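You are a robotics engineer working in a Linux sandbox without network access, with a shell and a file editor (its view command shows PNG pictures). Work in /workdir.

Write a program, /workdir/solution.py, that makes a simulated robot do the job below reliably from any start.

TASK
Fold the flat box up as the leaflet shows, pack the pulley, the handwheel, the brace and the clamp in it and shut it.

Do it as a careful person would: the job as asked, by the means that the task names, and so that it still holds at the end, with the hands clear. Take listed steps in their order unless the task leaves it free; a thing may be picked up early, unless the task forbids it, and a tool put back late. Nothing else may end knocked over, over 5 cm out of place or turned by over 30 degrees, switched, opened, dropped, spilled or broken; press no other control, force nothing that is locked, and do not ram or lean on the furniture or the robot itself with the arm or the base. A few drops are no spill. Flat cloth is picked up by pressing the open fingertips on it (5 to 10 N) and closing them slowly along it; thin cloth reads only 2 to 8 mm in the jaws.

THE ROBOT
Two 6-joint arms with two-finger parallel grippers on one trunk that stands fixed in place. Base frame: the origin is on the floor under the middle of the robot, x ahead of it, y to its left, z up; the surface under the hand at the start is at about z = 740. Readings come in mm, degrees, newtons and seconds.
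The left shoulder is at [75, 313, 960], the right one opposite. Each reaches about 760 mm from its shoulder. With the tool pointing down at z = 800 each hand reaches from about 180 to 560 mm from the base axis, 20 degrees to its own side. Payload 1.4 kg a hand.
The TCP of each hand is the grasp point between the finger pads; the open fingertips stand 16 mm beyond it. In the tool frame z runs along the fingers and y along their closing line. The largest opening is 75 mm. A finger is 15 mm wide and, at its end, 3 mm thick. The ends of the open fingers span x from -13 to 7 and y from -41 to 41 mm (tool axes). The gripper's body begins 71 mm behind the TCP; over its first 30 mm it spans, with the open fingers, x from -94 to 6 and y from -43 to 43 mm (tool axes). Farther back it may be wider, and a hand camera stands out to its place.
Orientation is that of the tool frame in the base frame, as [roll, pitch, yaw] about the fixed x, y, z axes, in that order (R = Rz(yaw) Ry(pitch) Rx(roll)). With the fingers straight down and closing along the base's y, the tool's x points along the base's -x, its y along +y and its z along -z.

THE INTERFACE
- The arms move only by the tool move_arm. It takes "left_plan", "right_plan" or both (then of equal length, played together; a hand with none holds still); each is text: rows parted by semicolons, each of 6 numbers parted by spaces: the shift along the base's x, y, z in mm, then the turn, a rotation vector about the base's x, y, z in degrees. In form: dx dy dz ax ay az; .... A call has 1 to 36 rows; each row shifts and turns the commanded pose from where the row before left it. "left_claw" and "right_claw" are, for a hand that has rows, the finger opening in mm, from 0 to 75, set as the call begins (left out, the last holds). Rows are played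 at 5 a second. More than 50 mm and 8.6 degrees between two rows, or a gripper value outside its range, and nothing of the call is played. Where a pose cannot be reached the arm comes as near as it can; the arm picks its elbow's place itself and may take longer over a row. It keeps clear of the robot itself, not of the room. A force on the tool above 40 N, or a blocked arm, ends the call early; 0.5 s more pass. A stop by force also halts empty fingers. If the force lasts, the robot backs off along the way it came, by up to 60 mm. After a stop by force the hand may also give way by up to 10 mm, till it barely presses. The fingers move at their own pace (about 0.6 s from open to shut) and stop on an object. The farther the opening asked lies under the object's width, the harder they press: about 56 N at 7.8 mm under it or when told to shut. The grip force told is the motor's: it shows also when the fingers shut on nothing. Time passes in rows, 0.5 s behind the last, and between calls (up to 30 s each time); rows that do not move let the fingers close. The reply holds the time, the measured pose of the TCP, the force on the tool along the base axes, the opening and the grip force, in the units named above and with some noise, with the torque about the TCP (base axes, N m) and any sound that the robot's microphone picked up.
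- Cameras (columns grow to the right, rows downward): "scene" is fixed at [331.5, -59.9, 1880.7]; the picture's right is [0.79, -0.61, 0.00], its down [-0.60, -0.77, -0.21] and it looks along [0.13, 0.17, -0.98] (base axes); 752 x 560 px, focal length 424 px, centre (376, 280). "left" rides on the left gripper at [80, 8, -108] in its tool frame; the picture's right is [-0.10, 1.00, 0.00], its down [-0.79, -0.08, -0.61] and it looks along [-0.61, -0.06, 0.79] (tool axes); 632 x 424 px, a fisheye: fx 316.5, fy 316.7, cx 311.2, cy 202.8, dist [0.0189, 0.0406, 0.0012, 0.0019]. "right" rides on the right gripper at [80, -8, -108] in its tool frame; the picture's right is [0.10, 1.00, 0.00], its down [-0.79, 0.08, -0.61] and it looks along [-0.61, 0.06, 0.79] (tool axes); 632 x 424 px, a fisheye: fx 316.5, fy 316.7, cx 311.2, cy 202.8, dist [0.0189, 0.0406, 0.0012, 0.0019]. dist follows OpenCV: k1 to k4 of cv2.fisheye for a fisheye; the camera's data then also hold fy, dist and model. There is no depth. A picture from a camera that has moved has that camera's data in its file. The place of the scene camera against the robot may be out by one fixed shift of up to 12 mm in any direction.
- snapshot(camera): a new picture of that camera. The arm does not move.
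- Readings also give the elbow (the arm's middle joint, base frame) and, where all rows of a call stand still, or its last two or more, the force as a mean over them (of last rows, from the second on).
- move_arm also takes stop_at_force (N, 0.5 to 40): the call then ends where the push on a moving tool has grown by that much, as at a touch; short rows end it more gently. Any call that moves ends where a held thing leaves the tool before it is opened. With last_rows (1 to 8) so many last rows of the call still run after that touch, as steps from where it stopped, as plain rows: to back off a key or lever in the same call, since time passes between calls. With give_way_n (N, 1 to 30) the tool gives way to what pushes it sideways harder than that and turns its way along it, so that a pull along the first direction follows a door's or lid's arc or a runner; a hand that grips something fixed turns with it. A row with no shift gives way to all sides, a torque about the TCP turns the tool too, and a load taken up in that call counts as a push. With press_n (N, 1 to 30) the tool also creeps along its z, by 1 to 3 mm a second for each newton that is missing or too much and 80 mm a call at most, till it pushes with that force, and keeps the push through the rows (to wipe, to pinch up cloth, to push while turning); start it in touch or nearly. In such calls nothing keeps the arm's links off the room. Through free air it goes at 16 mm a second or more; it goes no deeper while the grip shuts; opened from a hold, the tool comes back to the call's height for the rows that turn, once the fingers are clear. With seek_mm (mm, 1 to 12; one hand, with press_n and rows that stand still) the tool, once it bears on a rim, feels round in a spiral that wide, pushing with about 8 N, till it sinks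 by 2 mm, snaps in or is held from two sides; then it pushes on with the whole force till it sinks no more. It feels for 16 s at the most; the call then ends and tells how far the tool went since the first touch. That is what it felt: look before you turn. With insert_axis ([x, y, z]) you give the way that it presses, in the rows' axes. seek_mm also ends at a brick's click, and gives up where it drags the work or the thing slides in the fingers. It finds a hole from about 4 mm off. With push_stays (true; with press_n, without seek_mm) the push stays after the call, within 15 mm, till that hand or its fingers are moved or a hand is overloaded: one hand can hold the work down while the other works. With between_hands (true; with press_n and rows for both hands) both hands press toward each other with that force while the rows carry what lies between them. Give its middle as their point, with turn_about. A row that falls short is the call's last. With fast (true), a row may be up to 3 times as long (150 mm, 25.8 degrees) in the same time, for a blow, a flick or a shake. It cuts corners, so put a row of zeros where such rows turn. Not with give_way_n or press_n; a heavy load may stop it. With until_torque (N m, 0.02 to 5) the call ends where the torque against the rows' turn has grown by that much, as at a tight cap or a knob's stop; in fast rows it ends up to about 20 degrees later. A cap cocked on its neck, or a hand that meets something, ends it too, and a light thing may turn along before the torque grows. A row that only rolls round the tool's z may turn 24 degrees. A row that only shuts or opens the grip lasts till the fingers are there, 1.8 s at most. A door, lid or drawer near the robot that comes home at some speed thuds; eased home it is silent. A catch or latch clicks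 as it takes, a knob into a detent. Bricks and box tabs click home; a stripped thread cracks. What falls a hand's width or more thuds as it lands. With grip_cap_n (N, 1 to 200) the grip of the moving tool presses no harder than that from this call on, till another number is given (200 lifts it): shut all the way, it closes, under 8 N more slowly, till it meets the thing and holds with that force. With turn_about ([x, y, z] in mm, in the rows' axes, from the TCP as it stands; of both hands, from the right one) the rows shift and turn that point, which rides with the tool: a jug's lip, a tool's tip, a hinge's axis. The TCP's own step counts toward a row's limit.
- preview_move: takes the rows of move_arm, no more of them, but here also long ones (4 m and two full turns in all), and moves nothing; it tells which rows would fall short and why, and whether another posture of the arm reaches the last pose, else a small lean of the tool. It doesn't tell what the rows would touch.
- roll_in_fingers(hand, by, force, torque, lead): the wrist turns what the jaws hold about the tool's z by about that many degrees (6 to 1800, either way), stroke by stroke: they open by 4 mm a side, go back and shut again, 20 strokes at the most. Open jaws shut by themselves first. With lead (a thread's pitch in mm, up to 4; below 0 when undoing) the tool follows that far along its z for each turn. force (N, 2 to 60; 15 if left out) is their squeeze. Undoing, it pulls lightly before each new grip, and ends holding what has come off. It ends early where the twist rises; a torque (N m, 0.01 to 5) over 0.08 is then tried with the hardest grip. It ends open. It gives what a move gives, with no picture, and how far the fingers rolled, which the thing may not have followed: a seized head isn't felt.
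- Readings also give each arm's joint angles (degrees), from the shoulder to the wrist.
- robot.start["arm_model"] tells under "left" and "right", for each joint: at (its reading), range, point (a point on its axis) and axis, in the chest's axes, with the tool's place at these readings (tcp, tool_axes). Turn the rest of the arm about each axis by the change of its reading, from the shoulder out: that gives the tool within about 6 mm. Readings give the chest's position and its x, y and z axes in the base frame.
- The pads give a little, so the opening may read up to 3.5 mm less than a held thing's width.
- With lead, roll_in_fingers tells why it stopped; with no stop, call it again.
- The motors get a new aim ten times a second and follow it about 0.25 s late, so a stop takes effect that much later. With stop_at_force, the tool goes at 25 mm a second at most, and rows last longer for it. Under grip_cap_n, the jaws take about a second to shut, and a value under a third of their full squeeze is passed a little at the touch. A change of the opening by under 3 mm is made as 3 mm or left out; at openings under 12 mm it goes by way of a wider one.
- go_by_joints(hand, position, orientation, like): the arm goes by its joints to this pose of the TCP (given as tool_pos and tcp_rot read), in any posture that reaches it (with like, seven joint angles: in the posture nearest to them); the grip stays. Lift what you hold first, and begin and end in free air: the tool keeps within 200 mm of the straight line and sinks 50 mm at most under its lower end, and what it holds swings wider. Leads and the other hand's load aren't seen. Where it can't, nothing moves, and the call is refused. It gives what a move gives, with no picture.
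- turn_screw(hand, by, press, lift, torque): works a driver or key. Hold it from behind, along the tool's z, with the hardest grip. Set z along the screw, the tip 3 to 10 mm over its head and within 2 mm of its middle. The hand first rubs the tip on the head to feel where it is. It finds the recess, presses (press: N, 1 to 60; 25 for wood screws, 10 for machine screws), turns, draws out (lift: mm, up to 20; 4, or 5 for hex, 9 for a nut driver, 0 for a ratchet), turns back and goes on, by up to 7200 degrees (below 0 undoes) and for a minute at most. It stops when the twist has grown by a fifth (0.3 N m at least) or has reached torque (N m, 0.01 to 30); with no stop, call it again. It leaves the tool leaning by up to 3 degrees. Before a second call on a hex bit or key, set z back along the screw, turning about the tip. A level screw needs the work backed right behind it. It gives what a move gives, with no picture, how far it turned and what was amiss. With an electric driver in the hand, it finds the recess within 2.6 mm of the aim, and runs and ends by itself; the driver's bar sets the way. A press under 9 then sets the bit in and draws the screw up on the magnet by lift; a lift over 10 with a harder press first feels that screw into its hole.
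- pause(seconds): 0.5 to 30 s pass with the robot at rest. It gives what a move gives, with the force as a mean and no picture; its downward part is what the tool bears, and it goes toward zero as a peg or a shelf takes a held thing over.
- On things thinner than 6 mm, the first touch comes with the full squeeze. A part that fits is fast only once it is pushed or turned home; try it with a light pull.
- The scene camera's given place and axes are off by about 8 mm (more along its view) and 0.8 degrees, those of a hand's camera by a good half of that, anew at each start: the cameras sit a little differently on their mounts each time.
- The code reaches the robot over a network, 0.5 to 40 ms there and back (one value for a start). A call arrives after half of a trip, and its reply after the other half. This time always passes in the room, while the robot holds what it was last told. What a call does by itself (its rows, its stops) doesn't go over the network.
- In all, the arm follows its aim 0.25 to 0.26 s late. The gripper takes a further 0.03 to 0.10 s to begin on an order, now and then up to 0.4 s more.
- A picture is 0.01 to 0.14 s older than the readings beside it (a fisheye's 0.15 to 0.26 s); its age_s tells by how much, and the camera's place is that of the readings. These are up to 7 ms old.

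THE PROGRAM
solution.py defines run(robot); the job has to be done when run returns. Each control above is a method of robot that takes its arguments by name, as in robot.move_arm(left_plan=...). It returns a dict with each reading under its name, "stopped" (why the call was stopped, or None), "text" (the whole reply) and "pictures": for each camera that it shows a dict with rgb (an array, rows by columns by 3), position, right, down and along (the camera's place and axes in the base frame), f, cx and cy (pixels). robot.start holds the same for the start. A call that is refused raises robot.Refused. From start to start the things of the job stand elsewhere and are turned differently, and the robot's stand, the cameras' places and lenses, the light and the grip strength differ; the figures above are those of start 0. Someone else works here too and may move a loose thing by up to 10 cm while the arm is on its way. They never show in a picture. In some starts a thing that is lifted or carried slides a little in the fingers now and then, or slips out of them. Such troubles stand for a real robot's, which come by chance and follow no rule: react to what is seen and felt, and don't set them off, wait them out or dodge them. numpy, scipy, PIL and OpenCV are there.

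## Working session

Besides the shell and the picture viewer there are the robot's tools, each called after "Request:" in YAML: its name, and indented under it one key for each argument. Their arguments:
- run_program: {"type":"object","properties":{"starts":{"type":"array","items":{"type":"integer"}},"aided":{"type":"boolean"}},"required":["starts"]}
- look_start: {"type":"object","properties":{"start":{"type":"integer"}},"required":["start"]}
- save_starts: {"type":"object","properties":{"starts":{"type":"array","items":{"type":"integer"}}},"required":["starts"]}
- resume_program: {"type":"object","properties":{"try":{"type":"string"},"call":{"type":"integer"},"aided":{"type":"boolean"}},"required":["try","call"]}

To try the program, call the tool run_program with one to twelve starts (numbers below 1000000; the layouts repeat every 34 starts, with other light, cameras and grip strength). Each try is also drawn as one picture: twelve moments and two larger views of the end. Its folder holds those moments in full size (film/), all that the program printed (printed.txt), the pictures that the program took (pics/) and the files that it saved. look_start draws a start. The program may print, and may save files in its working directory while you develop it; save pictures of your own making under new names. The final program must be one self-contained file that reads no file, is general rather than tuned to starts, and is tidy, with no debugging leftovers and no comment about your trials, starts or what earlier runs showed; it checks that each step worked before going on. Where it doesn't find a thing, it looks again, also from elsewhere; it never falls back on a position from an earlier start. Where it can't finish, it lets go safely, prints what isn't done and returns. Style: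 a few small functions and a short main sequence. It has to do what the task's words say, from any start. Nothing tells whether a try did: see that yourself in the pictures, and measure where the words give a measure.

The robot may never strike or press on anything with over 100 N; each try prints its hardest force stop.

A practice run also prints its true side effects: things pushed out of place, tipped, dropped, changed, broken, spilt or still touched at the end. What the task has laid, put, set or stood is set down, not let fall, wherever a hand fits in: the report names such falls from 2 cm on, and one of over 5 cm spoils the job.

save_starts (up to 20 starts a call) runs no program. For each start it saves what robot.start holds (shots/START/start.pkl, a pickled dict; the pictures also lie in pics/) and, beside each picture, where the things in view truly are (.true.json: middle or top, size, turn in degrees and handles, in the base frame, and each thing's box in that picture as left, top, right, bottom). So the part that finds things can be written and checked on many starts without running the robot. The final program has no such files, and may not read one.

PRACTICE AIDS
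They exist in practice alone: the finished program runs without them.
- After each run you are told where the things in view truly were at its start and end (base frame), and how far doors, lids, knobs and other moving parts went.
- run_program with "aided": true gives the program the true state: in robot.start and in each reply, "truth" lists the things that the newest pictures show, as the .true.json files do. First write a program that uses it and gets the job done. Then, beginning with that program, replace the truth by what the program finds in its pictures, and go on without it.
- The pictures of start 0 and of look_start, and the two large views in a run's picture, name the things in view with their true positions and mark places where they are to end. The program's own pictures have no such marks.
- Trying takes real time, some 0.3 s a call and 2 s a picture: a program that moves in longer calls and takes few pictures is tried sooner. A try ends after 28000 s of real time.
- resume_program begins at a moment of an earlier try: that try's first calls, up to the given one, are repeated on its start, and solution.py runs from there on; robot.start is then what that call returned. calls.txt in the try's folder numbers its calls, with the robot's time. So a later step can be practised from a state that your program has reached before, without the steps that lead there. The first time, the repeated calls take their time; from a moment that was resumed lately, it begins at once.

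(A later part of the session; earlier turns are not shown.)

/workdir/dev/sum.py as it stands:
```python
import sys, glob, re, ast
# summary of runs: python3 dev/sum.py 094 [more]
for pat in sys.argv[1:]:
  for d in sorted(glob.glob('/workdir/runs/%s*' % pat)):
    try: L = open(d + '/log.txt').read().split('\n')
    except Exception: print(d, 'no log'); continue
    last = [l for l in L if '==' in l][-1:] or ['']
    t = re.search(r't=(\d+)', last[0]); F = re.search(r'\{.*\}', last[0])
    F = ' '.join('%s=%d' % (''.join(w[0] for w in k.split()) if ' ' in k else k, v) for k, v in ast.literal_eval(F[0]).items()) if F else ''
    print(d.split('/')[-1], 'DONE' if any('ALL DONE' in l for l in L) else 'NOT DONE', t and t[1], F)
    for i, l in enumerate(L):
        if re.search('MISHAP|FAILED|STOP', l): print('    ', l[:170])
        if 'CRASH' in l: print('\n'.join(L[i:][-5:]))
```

Request:
run_program:
  starts: [69,77,86,74,92,60,123,112,76,46]
  aided: true

```text
start 69: the program ran to its end; ended at 1157 s after 442 calls; force stops 0; side effects: none; picture: runs/109_start69/film.png
truly, at the start (base frame, mm): flat box middle [436.0, -255.0, 741.0], turned -149.0 degrees; pulley middle [416.0, 106.0, 753.0], turned -110.0 degrees; flat box inside top [437.0, -256.0, 743.0], turned -149.0 degrees; handwheel middle [389.0, 33.0, 753.0], turned -100.0 degrees; brace middle [489.0, 79.0, 753.0], turned -118.0 degrees; clamp middle [462.0, 6.0, 753.0], turned -85.0 degrees; flat box inner wall middle [353.0, -115.0, 741.0], turned to 0.0 degrees (shut 90.0, open 0.0); flat box wall top middle [367.0, -138.0, 741.0], turned to -0.0 degrees (shut 90.0, open 0.0); flat box front wall middle [381.0, -162.0, 741.0], turned to -0.0 degrees (shut 90.0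, open 0.0); flat box right front ear middle [277.0, -222.0, 741.0], turned to -0.0 degrees (shut 90.0, open 0.0); flat box right side middle [333.0, -317.0, 741.0], turned to 0.0 degrees (shut 90.0, open 0.0); flat box left front ear middle [483.0, -98.0, 741.0], turned to -0.0 degrees (shut 90.0, open 0.0); order tray middle [439.0, 56.0, 745.0], turned -110.0 degrees; flat box left side middle [540.0, -193.0, 741.0], turned to 0.0 degrees (shut 90.0, open 0.0); flat box back wall middle [492.0, -348.0, 741.0], turned to -0.0 degrees (shut 90.0, open 0.0); flat box right back ear middle [388.0, -409.0, 741.0], turned to 0.0 degrees (shut 90.0, open 0.0)
truly, at the end (base frame, mm): flat box middle [354.0, -142.0, 741.0], turned 179.0 degrees; pulley middle [396.0, -177.0, 752.0], turned -174.0 degrees; flat box inside top [354.0, -144.0, 743.0], turned 179.0 degrees; handwheel middle [312.0, -176.0, 752.0], turned -150.0 degrees; brace middle [308.0, -126.0, 752.0], turned -179.0 degrees; clamp middle [394.0, -116.0, 752.0], turned -89.0 degrees; flat box right back ear middle [283.0, -222.0, 766.0], turned to 89.4 degrees (shut 90.0, open 0.0); flat box back wall middle [353.0, -227.0, 766.0], turned to 87.6 degrees (shut 90.0, open 0.0); flat box right lid wing middle [262.0, -146.0, 768.0], turned to 89.8 degrees (shut 90.0, open 0.0); flat box lid middle [354.0, -149.0, 786.0], turned to 94.7 degrees (shut 90.0, open 0.0); flat box right side middle [257.0, -141.0, 766.0], turned to 89.6 degrees (shut 90.0, open 0.0); fan carrier middle [636.0, 439.0, 764.0], turned 0.0 degrees; flat box left lid wing middle [445.0, -148.0, 768.0], turned to 90.9 degrees (shut 90.0, open 0.0); folded teal t-shirt middle [461.0, -841.0, 771.0], turned -89.0 degrees; flat box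 left side middle [450.0, -143.0, 766.0], turned to 89.6 degrees (shut 90.0, open 0.0); folded teal t-shirt middle [470.0, -837.0, 750.0], turned -91.0 degrees
truly, parts that move: flat box inner wall turns from 90 (shut) to 0 (open) degrees: 0 at the start, 0 to 110.9 on the way, 88.5 at the end; flat box wall top turns from 90 (shut) to 0 (open) degrees: -0 at the start, -0.4 to 97.4 on the way, 90.7 at the end; flat box front wall turns from 90 (shut) to 0 (open) degrees: -0 at the start, -0.1 to 90.7 on the way, 89.4 at the end; flat box right front ear turns from 90 (shut) to 0 (open) degrees: -0 at the start, -3.2 to 145.8 on the way, 89.6 at the end; flat box right side turns from 90 (shut) to 0 (open) degrees: 0 at the start, 0 to 136 on the way, 89.6 at the end; flat box left front ear turns from 90 (shut) to 0 (open) degrees: -0 at the start, -4 to 145.4 on the way, 89.6 at the end; flat box left side turns from 90 (shut) to 0 (open) degrees: 0 at the start, 0 to 136.5 on the way, 89.6 at the end; flat box back wall turns from 90 (shut) to 0 (open) degrees: -0 at the start, -1.3 to 90.5 on the way, 87.6 at the end

start 77: the program ran to its end; ended at 1175 s after 448 calls; force stops 0; side effects: none; picture: runs/109_start77/film.png
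truly, at the start (base frame, mm): flat box middle [413.0, -262.0, 741.0], turned -170.0 degrees; pulley middle [440.0, -6.0, 753.0], turned 12.0 degrees; flat box inside top [413.0, -264.0, 743.0], turned -170.0 degrees; handwheel middle [517.0, 11.0, 753.0], turned 22.0 degrees; brace middle [424.0, 70.0, 753.0], turned 4.0 degrees; clamp middle [500.0, 87.0, 753.0], turned 37.0 degrees; flat box right side middle [294.0, -283.0, 741.0], turned to 0.0 degrees (shut 90.0, open 0.0); flat box right front ear middle [276.0, -174.0, 741.0], turned to -0.0 degrees (shut 90.0, open 0.0); flat box front wall middle [395.0, -156.0, 741.0], turned to -0.0 degrees (shut 90.0, open 0.0); flat box wall top middle [390.0, -129.0, 741.0], turned to -0.0 degrees (shut 90.0, open 0.0); flat box right back ear middle [312.0, -389.0, 741.0], turned to 0.0 degrees (shut 90.0, open 0.0); flat box inner wall middle [386.0, -102.0, 741.0], turned to 0.0 degrees (shut 90.0, open 0.0); flat box back wall middle [431.0, -369.0, 741.0], turned to -0.0 degrees (shut 90.0, open 0.0); fan carrier middle [536.0, 439.0, 764.0], turned 0.0 degrees; flat box left side middle [532.0, -242.0, 741.0], turned to 0.0 degrees (shut 90.0, open 0.0); flat box left front ear middle [513.0, -134.0, 741.0], turned to -0.0 degrees (shut 90.0, open 0.0)
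truly, at the end (base frame, mm): flat box middle [359.0, -156.0, 741.0], turned 179.0 degrees; flat box inside top [359.0, -158.0, 743.0], turned 179.0 degrees; handwheel middle [315.0, -187.0, 752.0], turned -33.0 degrees; brace middle [317.0, -138.0, 752.0], turned -92.0 degrees; clamp middle [402.0, -132.0, 752.0], turned -90.0 degrees; flat box right back ear middle [288.0, -235.0, 766.0], turned to 89.4 degrees (shut 90.0, open 0.0); flat box back wall middle [357.0, -241.0, 766.0], turned to 87.7 degrees (shut 90.0, open 0.0); fan carrier middle [536.0, 439.0, 764.0], turned 0.0 degrees; flat box right lid wing middle [267.0, -159.0, 768.0], turned to 90.4 degrees (shut 90.0, open 0.0); flat box lid middle [359.0, -163.0, 786.0], turned to 94.7 degrees (shut 90.0, open 0.0); flat box right side middle [262.0, -154.0, 766.0], turned to 89.6 degrees (shut 90.0, open 0.0); folded teal t-shirt middle [361.0, -841.0, 771.0], turned -89.0 degrees; folded teal t-shirt middle [369.0, -837.0, 750.0], turned -91.0 degrees; flat box left lid wing middle [451.0, -162.0, 768.0], turned to 91.0 degrees (shut 90.0, open 0.0); flat box left side middle [456.0, -158.0, 766.0], turned to 89.6 degrees (shut 90.0, open 0.0)
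truly, parts that move: flat box right side turns from 90 (shut) to 0 (open) degrees: 0 at the start, 0 to 137 on the way, 89.6 at the end; flat box right front ear turns from 90 (shut) to 0 (open) degrees: -0 at the start, -5.2 to 144.6 on the way, 89.6 at the end; flat box front wall turns from 90 (shut) to 0 (open) degrees: -0 at the start, -0.7 to 90.7 on the way, 89.4 at the end; flat box wall top turns from 90 (shut) to 0 (open) degrees: -0 at the start, -0.3 to 97.4 on the way, 89.8 at the end; flat box right back ear turns from 90 (shut) to 0 (open) degrees: 0 at the start, -5.2 to 153.4 on the way, 89.4 at the end; flat box inner wall turns from 90 (shut) to 0 (open) degrees: 0 at the start, 0 to 106.7 on the way, 89.3 at the end; flat box back wall turns from 90 (shut) to 0 (open) degrees: -0 at the start, -1.3 to 90.5 on the way, 87.7 at the end; flat box left side turns from 90 (shut) to 0 (open) degrees: 0 at the start, 0 to 136.8 on the way, 89.6 at the end

start 86: the program ran to its end; ended at 1091 s after 389 calls; force stops 0; side effects: none; picture: runs/109_start86/film.png
truly, at the start (base frame, mm): flat box middle [517.0, -354.0, 741.0], turned -161.0 degrees; pulley middle [380.0, 63.0, 753.0], turned -113.0 degrees; flat box inside top [517.0, -355.0, 743.0], turned -161.0 degrees; handwheel middle [350.0, -8.0, 753.0], turned -103.0 degrees; brace middle [452.0, 33.0, 753.0], turned -121.0 degrees; clamp middle [422.0, -39.0, 753.0], turned -88.0 degrees; flat box right front ear middle [366.0, -290.0, 741.0], turned to -0.0 degrees (shut 90.0, open 0.0); flat box inner wall middle [462.0, -201.0, 741.0], turned to -0.0 degrees (shut 90.0, open 0.0); flat box wall top middle [471.0, -226.0, 741.0], turned to -0.0 degrees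 (shut 90.0, open 0.0); flat box front wall middle [480.0, -252.0, 741.0], turned to -0.0 degrees (shut 90.0, open 0.0); flat box right side middle [403.0, -394.0, 741.0], turned to 0.0 degrees (shut 90.0, open 0.0); order tray middle [401.0, 12.0, 745.0], turned -113.0 degrees; flat box left front ear middle [594.0, -210.0, 741.0], turned to -0.0 degrees (shut 90.0, open 0.0); flat box right back ear middle [439.0, -495.0, 741.0], turned to 0.0 degrees (shut 90.0, open 0.0); flat box left side middle [630.0, -314.0, 741.0], turned to 0.0 degrees (shut 90.0, open 0.0); flat box back wall middle [553.0, -456.0, 741.0], turned to -0.0 degrees (shut 90.0, open 0.0)
truly, at the end (base frame, mm): flat box middle [447.0, -210.0, 741.0], turned 113.0 degrees; pulley middle [380.0, 64.0, 753.0], turned -113.0 degrees; flat box inside top [445.0, -211.0, 743.0], turned 113.0 degrees; handwheel middle [350.0, -8.0, 753.0], turned -103.0 degrees; brace middle [452.0, 33.0, 753.0], turned -121.0 degrees; clamp middle [422.0, -38.0, 753.0], turned -88.0 degrees; flat box left lid wing middle [316.0, -364.0, 829.0], turned to 92.1 degrees (shut 90.0, open 0.0); flat box lid flap middle [198.0, -314.0, 870.0], turned to -10.6 degrees (shut 90.0, open 0.0); flat box lid middle [272.0, -283.0, 813.0], turned to 9.3 degrees (shut 90.0, open 0.0); flat box left back ear middle [400.0, -306.0, 766.0], turned to 90.8 degrees (shut 90.0, open 0.0); flat box back wall middle [349.0, -251.0, 753.0], turned to 28.3 degrees (shut 90.0, open 0.0); flat box right lid wing middle [227.0, -182.0, 814.0], turned to 0.1 degrees (shut 90.0, open 0.0); flat box left side middle [484.0, -299.0, 766.0], turned to 89.2 degrees (shut 90.0, open 0.0); flat box right back ear middle [345.0, -177.0, 766.0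], turned to 90.6 degrees (shut 90.0, open 0.0); fan carrier middle [636.0, 439.0, 764.0], turned 0.0 degrees; flat box right side middle [409.0, -121.0, 766.0], turned to 89.4 degrees (shut 90.0, open 0.0)
truly, parts that move: flat box right front ear turns from 90 (shut) to 0 (open) degrees: -0 at the start, -13.1 to 144.7 on the way, 89.6 at the end; flat box inner wall turns from 90 (shut) to 0 (open) degrees: -0 at the start, -0 to 110.4 on the way, 94 at the end; flat box wall top turns from 90 (shut) to 0 (open) degrees: -0 at the start, -0.3 to 97.2 on the way, 85.1 at the end; flat box front wall turns from 90 (shut) to 0 (open) degrees: -0 at the start, -0.6 to 90.7 on the way, 89.4 at the end; flat box right side turns from 90 (shut) to 0 (open) degrees: 0 at the start, 0 to 140.8 on the way, 89.4 at the end; flat box left front ear turns from 90 (shut) to 0 (open) degrees: -0 at the start, -4.9 to 145.5 on the way, 89.6 at the end; flat box right back ear turns from 90 (shut) to 0 (open) degrees: 0 at the start, -13.1 to 153.1 on the way, 90.6 at the end; flat box left side turns from 90 (shut) to 0 (open) degrees: 0 at the start, 0 to 136.9 on the way, 89.2 at the end
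fold wing near wing: the near wing has not followed the fingers
fold wing near wing: the left hand does not get through
fold wing near wing: the left hand does not get through
fold wing near wing: the right hand does not get through
fold wing near wing: the left hand does not get through

start 74: the program ran to its end; ended at 1157 s after 445 calls; force stops 0; side effects: none; picture: runs/109_start74/film.png
truly, at the start (base frame, mm): flat box middle [456.0, -202.0, 741.0], turned 162.0 degrees; pulley middle [472.0, 109.0, 753.0], turned 44.0 degrees; flat box inside top [455.0, -204.0, 743.0], turned 162.0 degrees; handwheel middle [528.0, 164.0, 753.0], turned 54.0 degrees; brace middle [417.0, 165.0, 753.0], turned 36.0 degrees; clamp middle [473.0, 220.0, 753.0], turned 69.0 degrees; flat box right side middle [341.0, -165.0, 741.0], turned to 0.0 degrees (shut 90.0, open 0.0); flat box right back ear middle [308.0, -268.0, 741.0], turned to 0.0 degrees (shut 90.0, open 0.0); flat box right front ear middle [375.0, -61.0, 741.0], turned to -0.0 degrees (shut 90.0, open 0.0); flat box back wall middle [422.0, -305.0, 741.0], turned to -0.0 degrees (shut 90.0, open 0.0); flat box front wall middle [489.0, -99.0, 741.0], turned to -0.0 degrees (shut 90.0, open 0.0); flat box wall top middle [497.0, -73.0, 741.0], turned to -0.0 degrees (shut 90.0, open 0.0); flat box inner wall middle [506.0, -48.0, 741.0], turned to -0.0 degrees (shut 90.0, open 0.0); flat box right lid wing middle [285.0, -372.0, 741.0], turned to 0.0 degrees (shut 90.0, open 0.0); flat box lid middle [391.0, -403.0, 741.0], turned to -0.0 degrees (shut 90.0, open 0.0); flat box left side middle [570.0, -239.0, 741.0], turned to 0.0 degrees (shut 90.0, open 0.0)
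truly, at the end (base frame, mm): flat box middle [400.0, -73.0, 741.0], turned 179.0 degrees; pulley middle [441.0, -105.0, 752.0], turned -19.0 degrees; flat box inside top [399.0, -75.0, 743.0], turned 179.0 degrees; handwheel middle [357.0, -102.0, 752.0], turned -31.0 degrees; brace middle [356.0, -37.0, 752.0], turned -1.0 degrees; clamp middle [442.0, -47.0, 752.0], turned -91.0 degrees; folded teal t-shirt middle [511.0, -741.0, 771.0], turned -89.0 degrees; folded teal t-shirt middle [519.0, -737.0, 750.0], turned -91.0 degrees; flat box right back ear middle [329.0, -154.0, 766.0], turned to 89.4 degrees (shut 90.0, open 0.0); flat box back wall middle [398.0, -159.0, 766.0], turned to 87.5 degrees (shut 90.0, open 0.0); order tray middle [472.0, 165.0, 745.0], turned 44.0 degrees
truly, parts that move: flat box right side turns from 90 (shut) to 0 (open) degrees: 0 at the start, 0 to 137 on the way, 89.6 at the end; flat box right back ear turns from 90 (shut) to 0 (open) degrees: 0 at the start, -5.1 to 153.6 on the way, 89.4 at the end; flat box right front ear turns from 90 (shut) to 0 (open) degrees: -0 at the start, -5.1 to 145.3 on the way, 89.6 at the end; flat box back wall turns from 90 (shut) to 0 (open) degrees: -0 at the start, -0.4 to 90.5 on the way, 87.5 at the end; flat box front wall turns from 90 (shut) to 0 (open) degrees: -0 at the start, -1.2 to 90.7 on the way, 89.4 at the end; flat box wall top turns from 90 (shut) to 0 (open) degrees: -0 at the start, -0.3 to 97.3 on the way, 88.9 at the end; flat box inner wall turns from 90 (shut) to 0 (open) degrees: -0 at the start, -0 to 110 on the way, 90.3 at the end; flat box right lid wing turns from 90 (shut) to 0 (open) degrees: 0 at the start, -0.2 to 153.1 on the way, 90.9 at the end

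start 92: the program ran to its end; ended at 1171 s after 449 calls; force stops 0; side effects: none; picture: runs/109_start92/film.png
truly, at the start (base frame, mm): flat box middle [478.0, -169.0, 741.0], turned 160.0 degrees; pulley middle [633.0, 215.0, 753.0], turned -179.0 degrees; flat box inside top [478.0, -171.0, 743.0], turned 160.0 degrees; handwheel middle [555.0, 213.0, 753.0], turned -169.0 degrees; brace middle [634.0, 137.0, 753.0], turned 173.0 degrees; clamp middle [556.0, 135.0, 753.0], turned -154.0 degrees; flat box right side middle [365.0, -127.0, 741.0], turned to 0.0 degrees (shut 90.0, open 0.0); flat box right back ear middle [328.0, -228.0, 741.0], turned to 0.0 degrees (shut 90.0, open 0.0); flat box right front ear middle [404.0, -24.0, 741.0], turned to -0.0 degrees (shut 90.0, open 0.0); flat box back wall middle [440.0, -271.0, 741.0], turned to -0.0 degrees (shut 90.0, open 0.0); flat box right lid wing middle [300.0, -332.0, 741.0], turned to 0.0 degrees (shut 90.0, open 0.0); flat box front wall middle [516.0, -68.0, 741.0], turned to -0.0 degrees (shut 90.0, open 0.0); flat box wall top middle [526.0, -42.0, 741.0], turned to -0.0 degrees (shut 90.0, open 0.0); flat box inner wall middle [535.0, -17.0, 741.0], turned to -0.0 degrees (shut 90.0, open 0.0); flat box lid middle [404.0, -367.0, 741.0], turned to -0.0 degrees (shut 90.0, open 0.0); flat box left side middle [591.0, -212.0, 741.0], turned to 0.0 degrees (shut 90.0, open 0.0)
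truly, at the end (base frame, mm): flat box middle [390.0, -69.0, 741.0], turned 177.0 degrees; pulley middle [431.0, -102.0, 752.0], turned 99.0 degrees; flat box inside top [390.0, -71.0, 743.0], turned 177.0 degrees; handwheel middle [346.0, -101.0, 752.0], turned 86.0 degrees; brace middle [346.0, -32.0, 752.0], turned 88.0 degrees; clamp middle [434.0, -44.0, 752.0], turned 85.0 degrees; flat box right back ear middle [316.0, -146.0, 766.0], turned to 89.5 degrees (shut 90.0, open 0.0); flat box back wall middle [386.0, -154.0, 766.0], turned to 87.5 degrees (shut 90.0, open 0.0); folded teal t-shirt middle [511.0, -791.0, 771.0], turned -89.0 degrees; folded teal t-shirt middle [519.0, -787.0, 750.0], turned -91.0 degrees
truly, parts that move: flat box right side turns from 90 (shut) to 0 (open) degrees: 0 at the start, 0 to 137.8 on the way, 89.7 at the end; flat box right back ear turns from 90 (shut) to 0 (open) degrees: 0 at the start, -6.7 to 153.5 on the way, 89.5 at the end; flat box right front ear turns from 90 (shut) to 0 (open) degrees: -0 at the start, -6.7 to 144.8 on the way, 89.6 at the end; flat box back wall turns from 90 (shut) to 0 (open) degrees: -0 at the start, -0.8 to 90.5 on the way, 87.5 at the end; flat box right lid wing turns from 90 (shut) to 0 (open) degrees: 0 at the start, 0 to 152.4 on the way, 90.2 at the end; flat box front wall turns from 90 (shut) to 0 (open) degrees: -0 at the start, -0.9 to 90.7 on the way, 89.4 at the end; flat box wall top turns from 90 (shut) to 0 (open) degrees: -0 at the start, -0.3 to 97.4 on the way, 89.9 at the end; flat box inner wall turns from 90 (shut) to 0 (open) degrees: -0 at the start, -0 to 110.6 on the way, 89.3 at the end

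start 60: the program ran to its end; ended at 1184 s after 455 calls; force stops 0; side effects: none; picture: runs/109_start60/film.png
truly, at the start (base frame, mm): flat box middle [503.0, -153.0, 742.0], turned -136.0 degrees; pulley middle [486.0, 290.0, 753.0], turned -66.0 degrees; flat box inside top [504.0, -154.0, 744.0], turned -136.0 degrees; handwheel middle [519.0, 219.0, 753.0], turned -56.0 degrees; brace middle [557.0, 322.0, 753.0], turned -74.0 degrees; clamp middle [590.0, 251.0, 753.0], turned -41.0 degrees; flat box inner wall middle [390.0, -35.0, 742.0], turned to -0.0 degrees (shut 90.0, open 0.0); flat box right front ear middle [340.0, -157.0, 742.0], turned to 0.0 degrees (shut 90.0, open 0.0); flat box wall top middle [409.0, -55.0, 742.0], turned to -0.0 degrees (shut 90.0, open 0.0); flat box front wall middle [428.0, -75.0, 742.0], turned to -0.0 degrees (shut 90.0, open 0.0); flat box right side middle [415.0, -236.0, 742.0], turned to 0.0 degrees (shut 90.0, open 0.0); flat box left front ear middle [514.0, 10.0, 743.0], turned to -0.0 degrees (shut 90.0, open 0.0); flat box left side middle [590.0, -70.0, 743.0], turned to -0.0 degrees (shut 90.0, open 0.0); fan carrier middle [636.0, 589.0, 764.0], turned 0.0 degrees; flat box right back ear middle [490.0, -314.0, 742.0], turned to -0.0 degrees (shut 90.0, open 0.0); flat box back wall middle [577.0, -231.0, 742.0], turned to -0.0 degrees (shut 90.0, open 0.0)
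truly, at the end (base frame, mm): flat box middle [361.0, -75.0, 741.0], turned 178.0 degrees; pulley middle [401.0, -105.0, 752.0], turned -160.0 degrees; flat box inside top [361.0, -77.0, 743.0], turned 178.0 degrees; handwheel middle [318.0, -103.0, 752.0], turned -153.0 degrees; brace middle [316.0, -59.0, 752.0], turned 170.0 degrees; clamp middle [404.0, -52.0, 752.0], turned -91.0 degrees; folded teal t-shirt middle [461.0, -691.0, 771.0], turned -89.0 degrees; folded teal t-shirt middle [469.0, -687.0, 750.0], turned -91.0 degrees; flat box right back ear middle [289.0, -153.0, 766.0], turned to 89.5 degrees (shut 90.0, open 0.0); flat box back wall middle [358.0, -160.0, 766.0], turned to 87.5 degrees (shut 90.0, open 0.0); order tray middle [538.0, 271.0, 745.0], turned -66.0 degrees; fan carrier middle [636.0, 589.0, 764.0], turned 0.0 degrees
truly, parts that move: flat box inner wall turns from 90 (shut) to 0 (open) degrees: -0 at the start, -0 to 110.9 on the way, 89.9 at the end; flat box right front ear turns from 90 (shut) to 0 (open) degrees: 0 at the start, -2.9 to 145.5 on the way, 89.6 at the end; flat box wall top turns from 90 (shut) to 0 (open) degrees: -0 at the start, -0.3 to 96.9 on the way, 89.3 at the end; flat box front wall turns from 90 (shut) to 0 (open) degrees: -0 at the start, -0.9 to 90.7 on the way, 89.4 at the end; flat box right side turns from 90 (shut) to 0 (open) degrees: 0 at the start, 0 to 135.9 on the way, 89.6 at the end; flat box left front ear turns from 90 (shut) to 0 (open) degrees: -0 at the start, -3 to 145.3 on the way, 89.6 at the end; flat box left side turns from 90 (shut) to 0 (open) degrees: -0 at the start, -0 to 136 on the way, 89.6 at the end; flat box right back ear turns from 90 (shut) to 0 (open) degrees: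 -0 at the start, -2.9 to 153.8 on the way, 89.5 at the end

start 123: the program ran to its end; ended at 1148 s after 442 calls; force stops 0; side effects: none; picture: runs/109_start123/film.png
truly, at the start (base frame, mm): flat box middle [365.0, -169.0, 741.0], turned -159.0 degrees; pulley middle [385.0, 188.0, 753.0], turned -152.0 degrees; flat box inside top [365.0, -170.0, 743.0], turned -159.0 degrees; handwheel middle [316.0, 151.0, 753.0], turned -142.0 degrees; brace middle [421.0, 119.0, 753.0], turned -160.0 degrees; clamp middle [352.0, 82.0, 753.0], turned -127.0 degrees; flat box wall top middle [316.0, -42.0, 741.0], turned to -0.0 degrees (shut 90.0, open 0.0); flat box inner wall middle [306.0, -17.0, 741.0], turned to 0.0 degrees (shut 90.0, open 0.0); flat box front wall middle [326.0, -68.0, 741.0], turned to -0.0 degrees (shut 90.0, open 0.0); flat box right front ear middle [213.0, -110.0, 741.0], turned to -0.0 degrees (shut 90.0, open 0.0); flat box right side middle [252.0, -212.0, 741.0], turned to 0.0 degrees (shut 90.0, open 0.0); flat box left front ear middle [438.0, -23.0, 741.0], turned to -0.0 degrees (shut 90.0, open 0.0); order tray middle [369.0, 135.0, 745.0], turned -152.0 degrees; flat box left side middle [477.0, -125.0, 741.0], turned to 0.0 degrees (shut 90.0, open 0.0); flat box back wall middle [404.0, -270.0, 741.0], turned to -0.0 degrees (shut 90.0, open 0.0); flat box right back ear middle [291.0, -313.0, 741.0], turned to 0.0 degrees (shut 90.0, open 0.0)
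truly, at the end (base frame, mm): flat box middle [365.0, -73.0, 741.0], turned 177.0 degrees; pulley middle [408.0, -105.0, 752.0], turned 127.0 degrees; flat box inside top [365.0, -75.0, 743.0], turned 177.0 degrees; handwheel middle [325.0, -100.0, 752.0], turned 149.0 degrees; brace middle [323.0, -56.0, 752.0], turned 174.0 degrees; clamp middle [411.0, -51.0, 752.0], turned -93.0 degrees; fan carrier middle [536.0, 489.0, 764.0], turned 0.0 degrees; folded teal t-shirt middle [361.0, -791.0, 771.0], turned -89.0 degrees; folded teal t-shirt middle [370.0, -787.0, 750.0], turned -91.0 degrees; flat box right back ear middle [292.0, -150.0, 766.0], turned to 89.5 degrees (shut 90.0, open 0.0); flat box back wall middle [361.0, -158.0, 766.0], turned to 87.5 degrees (shut 90.0, open 0.0); order tray middle [369.0, 135.0, 745.0], turned -152.0 degrees
truly, parts that move: flat box wall top turns from 90 (shut) to 0 (open) degrees: -0 at the start, -0.4 to 97.3 on the way, 90.3 at the end; flat box inner wall turns from 90 (shut) to 0 (open) degrees: 0 at the start, 0 to 111.8 on the way, 88.8 at the end; flat box front wall turns from 90 (shut) to 0 (open) degrees: -0 at the start, -0.1 to 90.7 on the way, 89.4 at the end; flat box right front ear turns from 90 (shut) to 0 (open) degrees: -0 at the start, -6.4 to 144.8 on the way, 89.6 at the end; flat box right side turns from 90 (shut) to 0 (open) degrees: 0 at the start, 0 to 137.6 on the way, 89.6 at the end; flat box left front ear turns from 90 (shut) to 0 (open) degrees: -0 at the start, -4.5 to 145.9 on the way, 89.6 at the end; flat box left side turns from 90 (shut) to 0 (open) degrees: 0 at the start, 0 to 136.7 on the way, 89.6 at the end; flat box back wall turns from 90 (shut) to 0 (open) degrees: -0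 at the start, -1.3 to 90.5 on the way, 87.5 at the end

start 112: the program ran to its end; ended at 1106 s after 435 calls; force stops 0; side effects: none; picture: runs/109_start112/film.png
truly, at the start (base frame, mm): flat box middle [324.0, -263.0, 741.0], turned -167.0 degrees; pulley middle [377.0, 129.0, 753.0], turned -50.0 degrees; flat box inside top [324.0, -265.0, 743.0], turned -167.0 degrees; handwheel middle [426.0, 69.0, 753.0], turned -40.0 degrees; brace middle [437.0, 179.0, 753.0], turned -58.0 degrees; clamp middle [486.0, 119.0, 753.0], turned -25.0 degrees; flat box front wall middle [300.0, -158.0, 741.0], turned to -0.0 degrees (shut 90.0, open 0.0); flat box wall top middle [293.0, -131.0, 741.0], turned to -0.0 degrees (shut 90.0, open 0.0); flat box inner wall middle [287.0, -105.0, 741.0], turned to 0.0 degrees (shut 90.0, open 0.0); fan carrier middle [536.0, 489.0, 764.0], turned 0.0 degrees; flat box left front ear middle [417.0, -129.0, 741.0], turned to -0.0 degrees (shut 90.0, open 0.0); flat box right front ear middle [182.0, -183.0, 741.0], turned to -0.0 degrees (shut 90.0, open 0.0); flat box left side middle [442.0, -236.0, 741.0], turned to 0.0 degrees (shut 90.0, open 0.0); flat box right side middle [207.0, -290.0, 741.0], turned to 0.0 degrees (shut 90.0, open 0.0); flat box back wall middle [349.0, -369.0, 741.0], turned to -0.0 degrees (shut 90.0, open 0.0); flat box left back ear middle [466.0, -341.0, 741.0], turned to 0.0 degrees (shut 90.0, open 0.0)
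truly, at the end (base frame, mm): flat box middle [366.0, -105.0, 741.0], turned 178.0 degrees; pulley middle [409.0, -137.0, 752.0], turned -95.0 degrees; flat box inside top [366.0, -106.0, 743.0], turned 178.0 degrees; handwheel middle [325.0, -133.0, 752.0], turned -90.0 degrees; brace middle [324.0, -84.0, 752.0], turned -93.0 degrees; clamp middle [408.0, -78.0, 752.0], turned -93.0 degrees; fan carrier middle [536.0, 489.0, 764.0], turned 0.0 degrees; folded teal t-shirt middle [361.0, -791.0, 771.0], turned -89.0 degrees; flat box right back ear middle [294.0, -184.0, 766.0], turned to 89.5 degrees (shut 90.0, open 0.0); folded teal t-shirt middle [369.0, -787.0, 750.0], turned -91.0 degrees; flat box back wall middle [363.0, -190.0, 766.0], turned to 87.5 degrees (shut 90.0, open 0.0); flat box right lid wing middle [274.0, -107.0, 768.0], turned to 90.4 degrees (shut 90.0, open 0.0); flat box lid middle [366.0, -112.0, 786.0], turned to 94.9 degrees (shut 90.0, open 0.0); flat box right side middle [269.0, -102.0, 766.0], turned to 89.6 degrees (shut 90.0, open 0.0)
truly, parts that move: flat box front wall turns from 90 (shut) to 0 (open) degrees: -0 at the start, -0.2 to 90.7 on the way, 89.4 at the end; flat box wall top turns from 90 (shut) to 0 (open) degrees: -0 at the start, -0.3 to 97.4 on the way, 90.4 at the end; flat box inner wall turns from 90 (shut) to 0 (open) degrees: 0 at the start, 0 to 110.8 on the way, 88.7 at the end; flat box left front ear turns from 90 (shut) to 0 (open) degrees: -0 at the start, -5.3 to 145.5 on the way, 89.6 at the end; flat box right front ear turns from 90 (shut) to 0 (open) degrees: -0 at the start, -5.1 to 145.6 on the way, 89.6 at the end; flat box left side turns from 90 (shut) to 0 (open) degrees: 0 at the start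, 0 to 137.1 on the way, 89.6 at the end; flat box right side turns from 90 (shut) to 0 (open) degrees: 0 at the start, 0 to 137 on the way, 89.6 at the end; flat box back wall turns from 90 (shut) to 0 (open) degrees: -0 at the start, -0.8 to 90.5 on the way, 87.5 at the end

start 76: the program ran to its end; ended at 1249 s after 483 calls; force stops 0; side effects: none; picture: runs/109_start76/film.png
truly, at the start (base frame, mm): flat box middle [408.0, -309.0, 742.0], turned -145.0 degrees; pulley middle [529.0, 67.0, 753.0], turned 156.0 degrees; flat box inside top [409.0, -310.0, 743.0], turned -145.0 degrees; handwheel middle [457.0, 98.0, 753.0], turned 166.0 degrees; brace middle [497.0, -4.0, 753.0], turned 148.0 degrees; clamp middle [426.0, 27.0, 753.0], turned -179.0 degrees; flat box inner wall middle [315.0, -175.0, 742.0], turned to -0.0 degrees (shut 90.0, open 0.0); flat box wall top middle [330.0, -197.0, 742.0], turned to -0.0 degrees (shut 90.0, open 0.0); flat box front wall middle [346.0, -220.0, 742.0], turned to 0.0 degrees (shut 90.0, open 0.0); flat box right front ear middle [246.0, -287.0, 741.0], turned to 0.0 degrees (shut 90.0, open 0.0); fan carrier middle [536.0, 439.0, 764.0], turned 0.0 degrees; flat box left front ear middle [444.0, -150.0, 742.0], turned to 0.0 degrees (shut 90.0, open 0.0); flat box right side middle [309.0, -378.0, 742.0], turned to 0.0 degrees (shut 90.0, open 0.0); flat box left side middle [507.0, -240.0, 742.0], turned to 0.0 degrees (shut 90.0, open 0.0); order tray middle [477.0, 47.0, 745.0], turned 156.0 degrees; flat box back wall middle [470.0, -397.0, 742.0], turned to -0.0 degrees (shut 90.0, open 0.0)
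truly, at the end (base frame, mm): flat box middle [359.0, -144.0, 741.0], turned 177.0 degrees; pulley middle [402.0, -177.0, 752.0], turned 91.0 degrees; flat box inside top [359.0, -146.0, 743.0], turned 177.0 degrees; handwheel middle [317.0, -175.0, 752.0], turned 88.0 degrees; brace middle [316.0, -105.0, 752.0], turned 88.0 degrees; clamp middle [404.0, -122.0, 752.0], turned 91.0 degrees; flat box right back ear middle [286.0, -222.0, 766.0], turned to 89.5 degrees (shut 90.0, open 0.0); fan carrier middle [536.0, 439.0, 764.0], turned 0.0 degrees; flat box back wall middle [355.0, -229.0, 766.0], turned to 87.5 degrees (shut 90.0, open 0.0); flat box right lid wing middle [267.0, -145.0, 768.0], turned to 90.3 degrees (shut 90.0, open 0.0); folded teal t-shirt middle [361.0, -841.0, 771.0], turned -89.0 degrees; flat box lid middle [359.0, -151.0, 786.0], turned to 94.9 degrees (shut 90.0, open 0.0); flat box right side middle [263.0, -140.0, 766.0], turned to 89.6 degrees (shut 90.0, open 0.0); folded teal t-shirt middle [369.0, -837.0, 750.0], turned -91.0 degrees; flat box left side middle [456.0, -149.0, 766.0], turned to 89.6 degrees (shut 90.0, open 0.0)
truly, parts that move: flat box inner wall turns from 90 (shut) to 0 (open) degrees: -0 at the start, -0 to 110.8 on the way, 88.5 at the end; flat box wall top turns from 90 (shut) to 0 (open) degrees: -0 at the start, -0.4 to 96.7 on the way, 90.7 at the end; flat box front wall turns from 90 (shut) to 0 (open) degrees: 0 at the start, -0.4 to 90.7 on the way, 89.4 at the end; flat box right front ear turns from 90 (shut) to 0 (open) degrees: 0 at the start, -5.6 to 145.2 on the way, 89.6 at the end; flat box left front ear turns from 90 (shut) to 0 (open) degrees: 0 at the start, -0.5 to 145.7 on the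 way, 89.6 at the end; flat box right side turns from 90 (shut) to 0 (open) degrees: 0 at the start, 0 to 137.2 on the way, 89.6 at the end; flat box left side turns from 90 (shut) to 0 (open) degrees: 0 at the start, 0 to 134.4 on the way, 89.6 at the end; flat box back wall turns from 90 (shut) to 0 (open) degrees: -0 at the start, -0.8 to 90.5 on the way, 87.5 at the end
calibrate left: the right hand does not get through
calibrate left: the right hand does not get through

start 46: the program ran to its end; ended at 593 s after 207 calls; force stops 0; side effects: none; picture: runs/109_start46/film.png
truly, at the start (base frame, mm): flat box middle [458.0, -187.0, 742.0], turned -172.0 degrees; pulley middle [444.0, 338.0, 753.0], turned -105.0 degrees; flat box inside top [458.0, -189.0, 744.0], turned -172.0 degrees; handwheel middle [424.0, 263.0, 753.0], turned -95.0 degrees; brace middle [520.0, 318.0, 753.0], turned -113.0 degrees; clamp middle [499.0, 242.0, 753.0], turned -80.0 degrees; flat box right front ear middle [323.0, -96.0, 742.0], turned to -0.0 degrees (shut 90.0, open 0.0); flat box inner wall middle [434.0, -26.0, 742.0], turned to -0.0 degrees (shut 90.0, open 0.0); flat box wall top middle [438.0, -53.0, 742.0], turned to -0.0 degrees (shut 90.0, open 0.0); flat box front wall middle [442.0, -80.0, 742.0], turned to -0.0 degrees (shut 90.0, open 0.0); flat box right side middle [339.0, -205.0, 742.0], turned to 0.0 degrees (shut 90.0, open 0.0); order tray middle [472.0, 290.0, 745.0], turned -105.0 degrees; flat box right back ear middle [355.0, -311.0, 742.0], turned to 0.0 degrees (shut 90.0, open 0.0); flat box left front ear middle [561.0, -60.0, 743.0], turned to -0.0 degrees (shut 90.0, open 0.0); flat box back wall middle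 [474.0, -294.0, 742.0], turned to -0.0 degrees (shut 90.0, open 0.0); flat box left side middle [577.0, -169.0, 743.0], turned to 0.2 degrees (shut 90.0, open 0.0)
truly, at the end (base frame, mm): flat box middle [376.0, -243.0, 742.0], turned 177.0 degrees; pulley middle [444.0, 338.0, 753.0], turned -105.0 degrees; flat box inside top [376.0, -245.0, 743.0], turned 177.0 degrees; handwheel middle [424.0, 263.0, 753.0], turned -95.0 degrees; brace middle [520.0, 318.0, 753.0], turned -113.0 degrees; clamp middle [499.0, 242.0, 753.0], turned -80.0 degrees; flat box right lid wing middle [254.0, -451.0, 742.0], turned to 0.2 degrees (shut 90.0, open 0.0); flat box lid flap middle [359.0, -552.0, 742.0], turned to 0.2 degrees (shut 90.0, open 0.0); flat box lid middle [364.0, -454.0, 741.0], turned to 0.0 degrees (shut 90.0, open 0.0); flat box right back ear middle [267.0, -344.0, 765.0], turned to -8.8 degrees (shut 90.0, open 0.0); flat box back wall middle [370.0, -351.0, 741.0], turned to 0.0 degrees (shut 90.0, open 0.0); folded teal t-shirt middle [361.0, -691.0, 771.0], turned -89.0 degrees; folded teal t-shirt middle [370.0, -687.0, 750.0], turned -91.0 degrees; flat box left lid wing middle [474.0, -463.0, 742.0], turned to 0.2 degrees (shut 90.0, open 0.0); flat box left back ear middle [471.0, -356.0, 765.0], turned to -1.0 degrees (shut 90.0, open 0.0); flat box right side middle [278.0, -237.0, 766.0], turned to 84.7 degrees (shut 90.0, open 0.0)
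truly, parts that move: flat box right front ear turns from 90 (shut) to 0 (open) degrees: -0 at the start, -21.8 to 85.8 on the way, 66.8 at the end; flat box inner wall turns from 90 (shut) to 0 (open) degrees: -0 at the start, -0 to 1.1 on the way, 0 at the end; flat box wall top turns from 90 (shut) to 0 (open) degrees: -0 at the start, -0.4 to 0.5 on the way, -0 at the end; flat box front wall turns from 90 (shut) to 0 (open) degrees: -0 at the start, -1.9 to 0.5 on the way, -0 at the end; flat box right side turns from 90 (shut) to 0 (open) degrees: 0 at the start, 0 to 143.9 on the way, 84.7 at the end; flat box right back ear turns from 90 (shut) to 0 (open) degrees: 0 at the start, -21.8 to 0.2 on the way, -8.8 at the end; flat box left front ear turns from 90 (shut) to 0 (open) degrees: -0 at the start, -4.1 to 145.8 on the way, 85.4 at the end; flat box back wall turns from 90 (shut) to 0 (open) degrees: -0 at the start, -0.8 to 0.2 on the way, 0 at the end
fold ear near front ear: the near front ear has not followed the fingers
fold ear near front ear: the near front ear has not followed the fingers
fold ear near front ear: the near front ear has not followed the fingers
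fold ear near front ear: the near front ear has not followed the fingers
fold ear near front ear: the near front ear has not followed the fingers
```

```bash
cd /workdir; python3 dev/sum.py 109
```

```text
109_start112 DONE 1102 front=89 rim=90 inner=89 back=88 lid=95 flap=85 ns=90 fs=90 nw=90 fw=90 nfe=90 ffe=90 nbe=90 fbe=90
     229 roll_front STOP stopped in row 2 (left hand): the held thing left the tool; the comman 
     231 roll_front STOP stopped in row 3 (left hand): the held thing left the tool; the comman 
     232 roll_front STOP stopped in row 1 (left hand): the held thing left the tool; the comman 
109_start123 DONE 1144 front=89 rim=90 inner=89 back=88 lid=95 flap=85 ns=90 fs=90 nw=90 fw=90 nfe=90 ffe=90 nbe=90 fbe=90
     239 roll_front STOP stopped in row 3 (left hand): the held thing left the tool; the comman 
109_start46 NOT DONE 577 ns=85 fs=81 nfe=67 ffe=85 nbe=-9
     148 bend STOP  ['right hand out of reach, approached as far as the arm can: row 8 (row 8: the arm would meet the other arm; sho']
     151 MISHAP fold ear near front ear the near front ear has not followed the fingers  [ 370.2 -231.8  179.8]
     164 MISHAP fold ear near front ear the near front ear has not followed the fingers  [ 365.2 -236.  -179.4]
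     177 MISHAP fold ear near front ear the near front ear has not followed the fingers  [ 368.8 -239.   179.4]
     190 MISHAP fold ear near front ear the near front ear has not followed the fingers  [ 371.2 -240.2  178.6]
     203 MISHAP fold ear near front ear the near front ear has not followed the fingers  [ 374.  -242.   177.8]
     203 FAILED the near front ear has not followed the fingers
109_start60 DONE 1180 front=89 rim=89 inner=90 back=88 lid=95 flap=85 ns=90 fs=90 nw=91 fw=91 nfe=90 ffe=90 nbe=90 fbe=90
     253 roll_front STOP stopped in row 3 (left hand): the held thing left the tool; the comman 
     322 bend STOP  ["right hand out of reach, approached as far as the arm can: row 4 (row 4: the arm would meet the robot's body; "]
     323 bend STOP  ["right hand out of reach, approached as far as the arm can: row 1 (row 1: the arm would meet the robot's body; "]
109_start69 DONE 1153 front=89 rim=91 inner=88 back=88 lid=95 flap=85 ns=90 fs=90 nw=90 fw=91 nfe=90 ffe=90 nbe=89 fbe=90
109_start74 DONE 1154 front=89 rim=89 inner=90 back=88 lid=95 flap=85 ns=90 fs=90 nw=91 fw=91 nfe=90 ffe=90 nbe=89 fbe=89
     243 roll_front STOP stopped in row 3 (left hand): the held thing left the tool; the comman 
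     312 bend STOP  ["right hand out of reach, approached as far as the arm can: row 4 (row 4: the arm would meet the robot's body; "]
     313 bend STOP  ["right hand out of reach, approached as far as the arm can: row 1 (row 1: the arm would meet the robot's body; "]
109_start76 DONE 1246 front=89 rim=91 inner=88 back=88 lid=95 flap=85 ns=90 fs=90 nw=90 fw=91 nfe=90 ffe=90 nbe=90 fbe=90
     34 drag STOP  ["right hand out of reach, approached as far as the arm can: row 9 (row 9: the arm would meet the robot's body; "]
     35 drag STOP  ["right hand out of reach, approached as far as the arm can: row 2 (row 2: the arm would meet the robot's body; "]
     35 MISHAP calibrate left the right hand does not get through  [ 234.6 -276.8 -144.6]
     44 drag STOP  ["right hand out of reach, approached as far as the arm can: row 11 (row 11: the arm would meet the robot's body"]
     45 drag STOP  ["right hand out of reach, approached as far as the arm can: row 2 (row 2: the arm would meet the robot's body; "]
     45 MISHAP calibrate left the right hand does not get through  [ 236.  -248.  -145.2]
     280 roll_front STOP stopped in row 3 (left hand): the held thing left the tool; the comman 
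     350 bend STOP  ["right hand out of reach, approached as far as the arm can: row 4 (row 4: the arm would meet the robot's body; "]
     351 bend STOP  ["right hand out of reach, approached as far as the arm can: row 1 (row 1: the arm would meet the robot's body; "]
109_start77 DONE 1172 front=89 rim=90 inner=89 back=88 lid=95 flap=85 ns=90 fs=90 nw=90 fw=91 nfe=90 ffe=90 nbe=89 fbe=89
     245 roll_front STOP stopped in row 3 (left hand): the held thing left the tool; the comman 
     315 bend STOP  ["right hand out of reach, approached as far as the arm can: row 4 (row 4: the arm would meet the robot's body; "]
     316 bend STOP  ["right hand out of reach, approached as far as the arm can: row 1 (row 1: the arm would meet the robot's body; "]
109_start86 NOT DONE 1082 front=89 rim=85 inner=94 back=28 lid=9 flap=-11 ns=89 fs=89 fw=92 nfe=90 ffe=90 nbe=91 fbe=91
     280 roll_front STOP stopped in row 3 (left hand): the held thing left the tool; the comman 
     356 bend_on_lid STOP  ["right hand out of reach, approached as far as the arm can: row 35 (row 35: the arm would meet the robot's body"]
     357 bend STOP  ["right hand out of reach, approached as far as the arm can: row 4 (row 4: the arm would meet the robot's body; "]
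     358 bend STOP  ["right hand out of reach, approached as far as the arm can: row 1 (row 1: the arm would meet the robot's body; "]
     359 bend STOP  ["right hand out of reach, approached as far as the arm can: row 7 (row 7: the arm would meet the robot's body; "]
     359 MISHAP fold wing near wing the near wing has not followed the fingers  [ 446. -212.  113.]
     364 hold_wall STOP  ['left hand out of reach, approached as far as the arm can: row 29 (row 29: the arm is stretched; short by 25.0 ']
     365 hold_wall STOP  ['left hand out of reach, approached as far as the arm can: row 5 (row 5: the arm is stretched; short by 25.0 mm']
     365 MISHAP fold wing near wing the left hand does not get through  [ 445.  -211.3  113.3]
     369 hold_wall STOP  ['left hand out of reach, approached as far as the arm can: row 29 (row 29: the arm is stretched; short by 23.0 ']
     370 hold_wall STOP  ['left hand out of reach, approached as far as the arm can: row 5 (row 5: the arm is stretched; short by 24.0 mm']
     370 MISHAP fold wing near wing the left hand does not get through  [ 445.  -211.3  113.3]
     374 hold_wall STOP  ['left hand out of reach, approached as far as the arm can: row 29 (row 29: the arm is stretched; short by 23.0 ']
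     380 bend_on_lid STOP  ["right hand out of reach, approached as far as the arm can: row 24 (row 24: the arm would meet the robot's body"]
     381 bend_on_lid STOP  ["right hand out of reach, approached as far as the arm can: row 2 (row 2: the arm would meet the robot's body; "]
     381 MISHAP fold wing near wing the right hand does not get through  [ 446.6 -210.1  112.8]
     386 hold_wall STOP  ['left hand out of reach, approached as far as the arm can: row 29 (row 29: the arm is stretched; short by 31.0 ']
     387 hold_wall STOP  ['left hand out of reach, approached as far as the arm can: row 5 (row 5: the arm is stretched; short by 24.0 mm']
     387 MISHAP fold wing near wing the left hand does not get through  [ 446.6 -210.1  112.8]
     387 FAILED the left hand does not get through
109_start92 DONE 1166 front=89 rim=90 inner=89 back=88 lid=95 flap=85 ns=90 fs=90 nw=90 fw=91 nfe=90 ffe=90 nbe=90 fbe=90
     245 roll_front STOP stopped in row 3 (left hand): the held thing left the tool; the comman 
     431 tuck_in STOP stopped in row 6 (left hand): the held thing left the tool; the comman 
     432 tuck_in STOP stopped in row 6 (left hand): the held thing left the tool; the comman 
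```

```bash
cd /workdir; grep -n "choose" runs/109_start46/moves.txt | sed -n 1,30p | cut -c1-100 | tail -14; for s in 69 77 74 92 60 123 112 76 86; do echo $s $(grep "choose fold_ear" runs/109_start$s/moves.txt | cut -d' ' -f5- | tr -d ' ' | tr '\n' ' '); done;  echo; for d in runs/105_start{37,44,48,56}; do echo $(grep "choose fold_ear" $d/moves.txt | cut -d' ' -f5- | tr -d ' ' | tr '\n' ' '); done; grep -E "^(13[6-9]|14[0-9]|15[0-9]|16[0-4]) " runs/109_start46/moves.txt | cut -c1-200
```

```text
109:82 choose pin l [0, 0] 56
152:117 choose carry r [1, [[96, 50], [1, 0], 1, -30]] 21
161:125 choose fold_ear r [0, 0, 80, 90] 7
163:126 choose pin l [0, 0] 51
178:139 choose fold_ear r [0, 0, 80, -90] 37
180:140 choose pin l [0, 0] 53
199:156 choose fold_ear r [0, 0, 80, -90] 36
200:156 choose pin l [0, 0] 54
216:169 choose fold_ear r [0, 0, 80, -90] 37
217:169 choose pin l [0, 0] 54
233:182 choose fold_ear r [0, 0, 80, -90] 37
234:182 choose pin l [0, 0] 53
250:195 choose fold_ear r [0, 0, 80, -90] 37
251:195 choose pin l [0, 0] 53
69 [0,0,80,90]13 [0,0,80,-90]29 [0,0,80,-90]20 [0,0,80,90]29
77 [0,0,80,90]15 [0,0,80,-90]29 [0,0,80,-90]19 [0,0,80,90]29
74 [0,0,90,90]10 [0,0,80,-90]41 [0,0,80,-90]5 [0,0,80,90]33
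92 [0,0,80,90]9 [0,0,80,-90]37 [0,0,80,-90]18 [0,0,80,90]28
60 [0,0,80,90]12 [0,0,80,-90]32 [0,0,80,-90]19 [0,0,80,90]25
123 [0,0,80,90]10 [0,0,80,-90]32 [0,0,80,-90]21 [0,0,80,90]28
112 [0,0,80,90]7 [0,0,80,-90]32 [0,0,80,-90]19 [0,0,80,90]28
76 [0,0,80,90]12 [0,0,80,-90]31 [0,0,80,-90]16 [0,0,80,90]30
86 [0,0,80,90]20 [0,0,80,-90]31 [0,0,80,-90]14 [0,0,80,90]31

[0,0,90]6 [0,0,-90]25 [0,0,-90]20 [0,0,90]22
[0,0,90]6 [0,0,-90]26 [0,0,-90]21 [0,0,90]25
[0,0,90]7 [0,0,-90]32 [0,0,-90]22 [0,0,90]25
[0,0,90]15 [0,0,-90]31 [0,0,-90]20 [0,0,90]29
136 bend r [-59 -85  37] F [ 4  2 -1] w 2.2 g 52   {'far front ear': 85}
137 bend r [-70 -85  90] F [-1  0  2] w 30.2 g 0   {'far side': 81}
138 unpin l [  61 -191   82] F [ 2 -1  2] w 50.0 g 0   
139 unpin l [ 119 -722  185] F [-1 -1  0] w 50.0 g 0   
139 == fold ear far front ear t=377 [ 369.6 -229.2  179.7] {'near side': 86, 'far side': 81, 'near front ear': -9, 'far front ear': 85, 'near back ear': -9}
139 choose fold_ear r [0, 0, 80, -90] 37
140 fold_ear r [118 273 185] F [ 4 -3 -2] w 30.2 g 0   
140 choose pin l [0, 0] 53
141 pin l [ -58 -178   62] F [-1  0 -1] w 50.0 g 0   
142 look left 1.00/0.5 [ 367.2 -230.5  180.2] err [-2.8 -1.5  0.2] {'near front ear': (0, -9), 'near back ear': (0, -9)}
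143 pin l [ -58 -165    4] F [ -3   4 -19] w 50.0 g 0   
144 fold_ear r [ 105 -123   83] F [-1 -1 -1] w 60.1 g 0   
145 look right 0.84/0.5 [ 367.8 -230.2  180.1] err [-2.8  1.6  0.4] {'near front ear': (0, -9), 'near back ear': (0, -9)}
146 bend r [  97 -123   31] F [-2 -2 -1] w 60.1 g 0   
147 bend r [  98 -123   31] F [ 0  0 -1] w 2.2 g 52   {'near front ear': 0}
148 bend r [  78 -118   32] F [-2 -1  0] w 2.2 g 52  ['right hand out of reach, approached as far as the arm can: row 8 (row 8: the arm would meet the other arm; sho'] {'near front ear': 29}
148 near front ear top  [ 370.6 -231.8  179.7]
150 bend r [ 57 -84  33] F [-1  0 -1] w 2.2 g 53   {'front': -2, 'near front ear': 86}
151 bend r [ 64 -84  87] F [ 1 -1  2] w 29.9 g 0   {'near front ear': 67}
151 MISHAP fold ear near front ear the near front ear has not followed the fingers  [ 370.2 -231.8  179.8]
152 withdraw r [ 65 -84 155] F [-2  0  2] w 50.0 g 0   
153 withdraw l [ -59 -191   62] F [ 2 -2  1] w 69.8 g 0   {'front': 0}
154 withdraw l [ 124 -726  185] F [-2  0 -1] w 69.8 g 0   
155 withdraw r [120 268 185] F [ 0  0 -2] w 50.0 g 0   
156 search scene 1.1
156 look scene 0.85/0.5 [ 362.8 -234.4  180.7] err [-2.2  1.6 -0.3] {'near front ear': (0, 67), 'near back ear': (0, -9)}
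156 choose fold_ear r [0, 0, 80, -90] 36
156 choose pin l [0, 0] 54
157 pin l [ -59 -178   60] F [0 0 0] w 49.7 g 0   
158 look left 0.99/0.5 [ 363.5 -235.4  180.7] err [-1.5  0.6 -0.3] {'near front ear': (0, 67), 'near back ear': (0, -9)}
159 pin l [ -59 -168    3] F [  0   2 -20] w 49.7 g 0   
160 fold_ear r [ 104 -123   83] F [ 0  0 -1] w 60.1 g 0   
161 look right 0.81/0.5 [ 362.7 -235.1  180.7] err [-2.5  0.9  0.1] {'near front ear': (0, 67), 'near back ear': (0, -9)}
162 bend r [  98 -124   29] F [-1  0 -1] w 60.1 g 0   
163 bend r [  97 -123   29] F [0 2 1] w 0.0 g 36   
164 bend r [ 103 -123   85] F [1 1 1] w 29.9 g 0   
164 MISHAP fold ear near front ear the near front ear has not followed the fingers  [ 365.2 -236.  -179.4]
```

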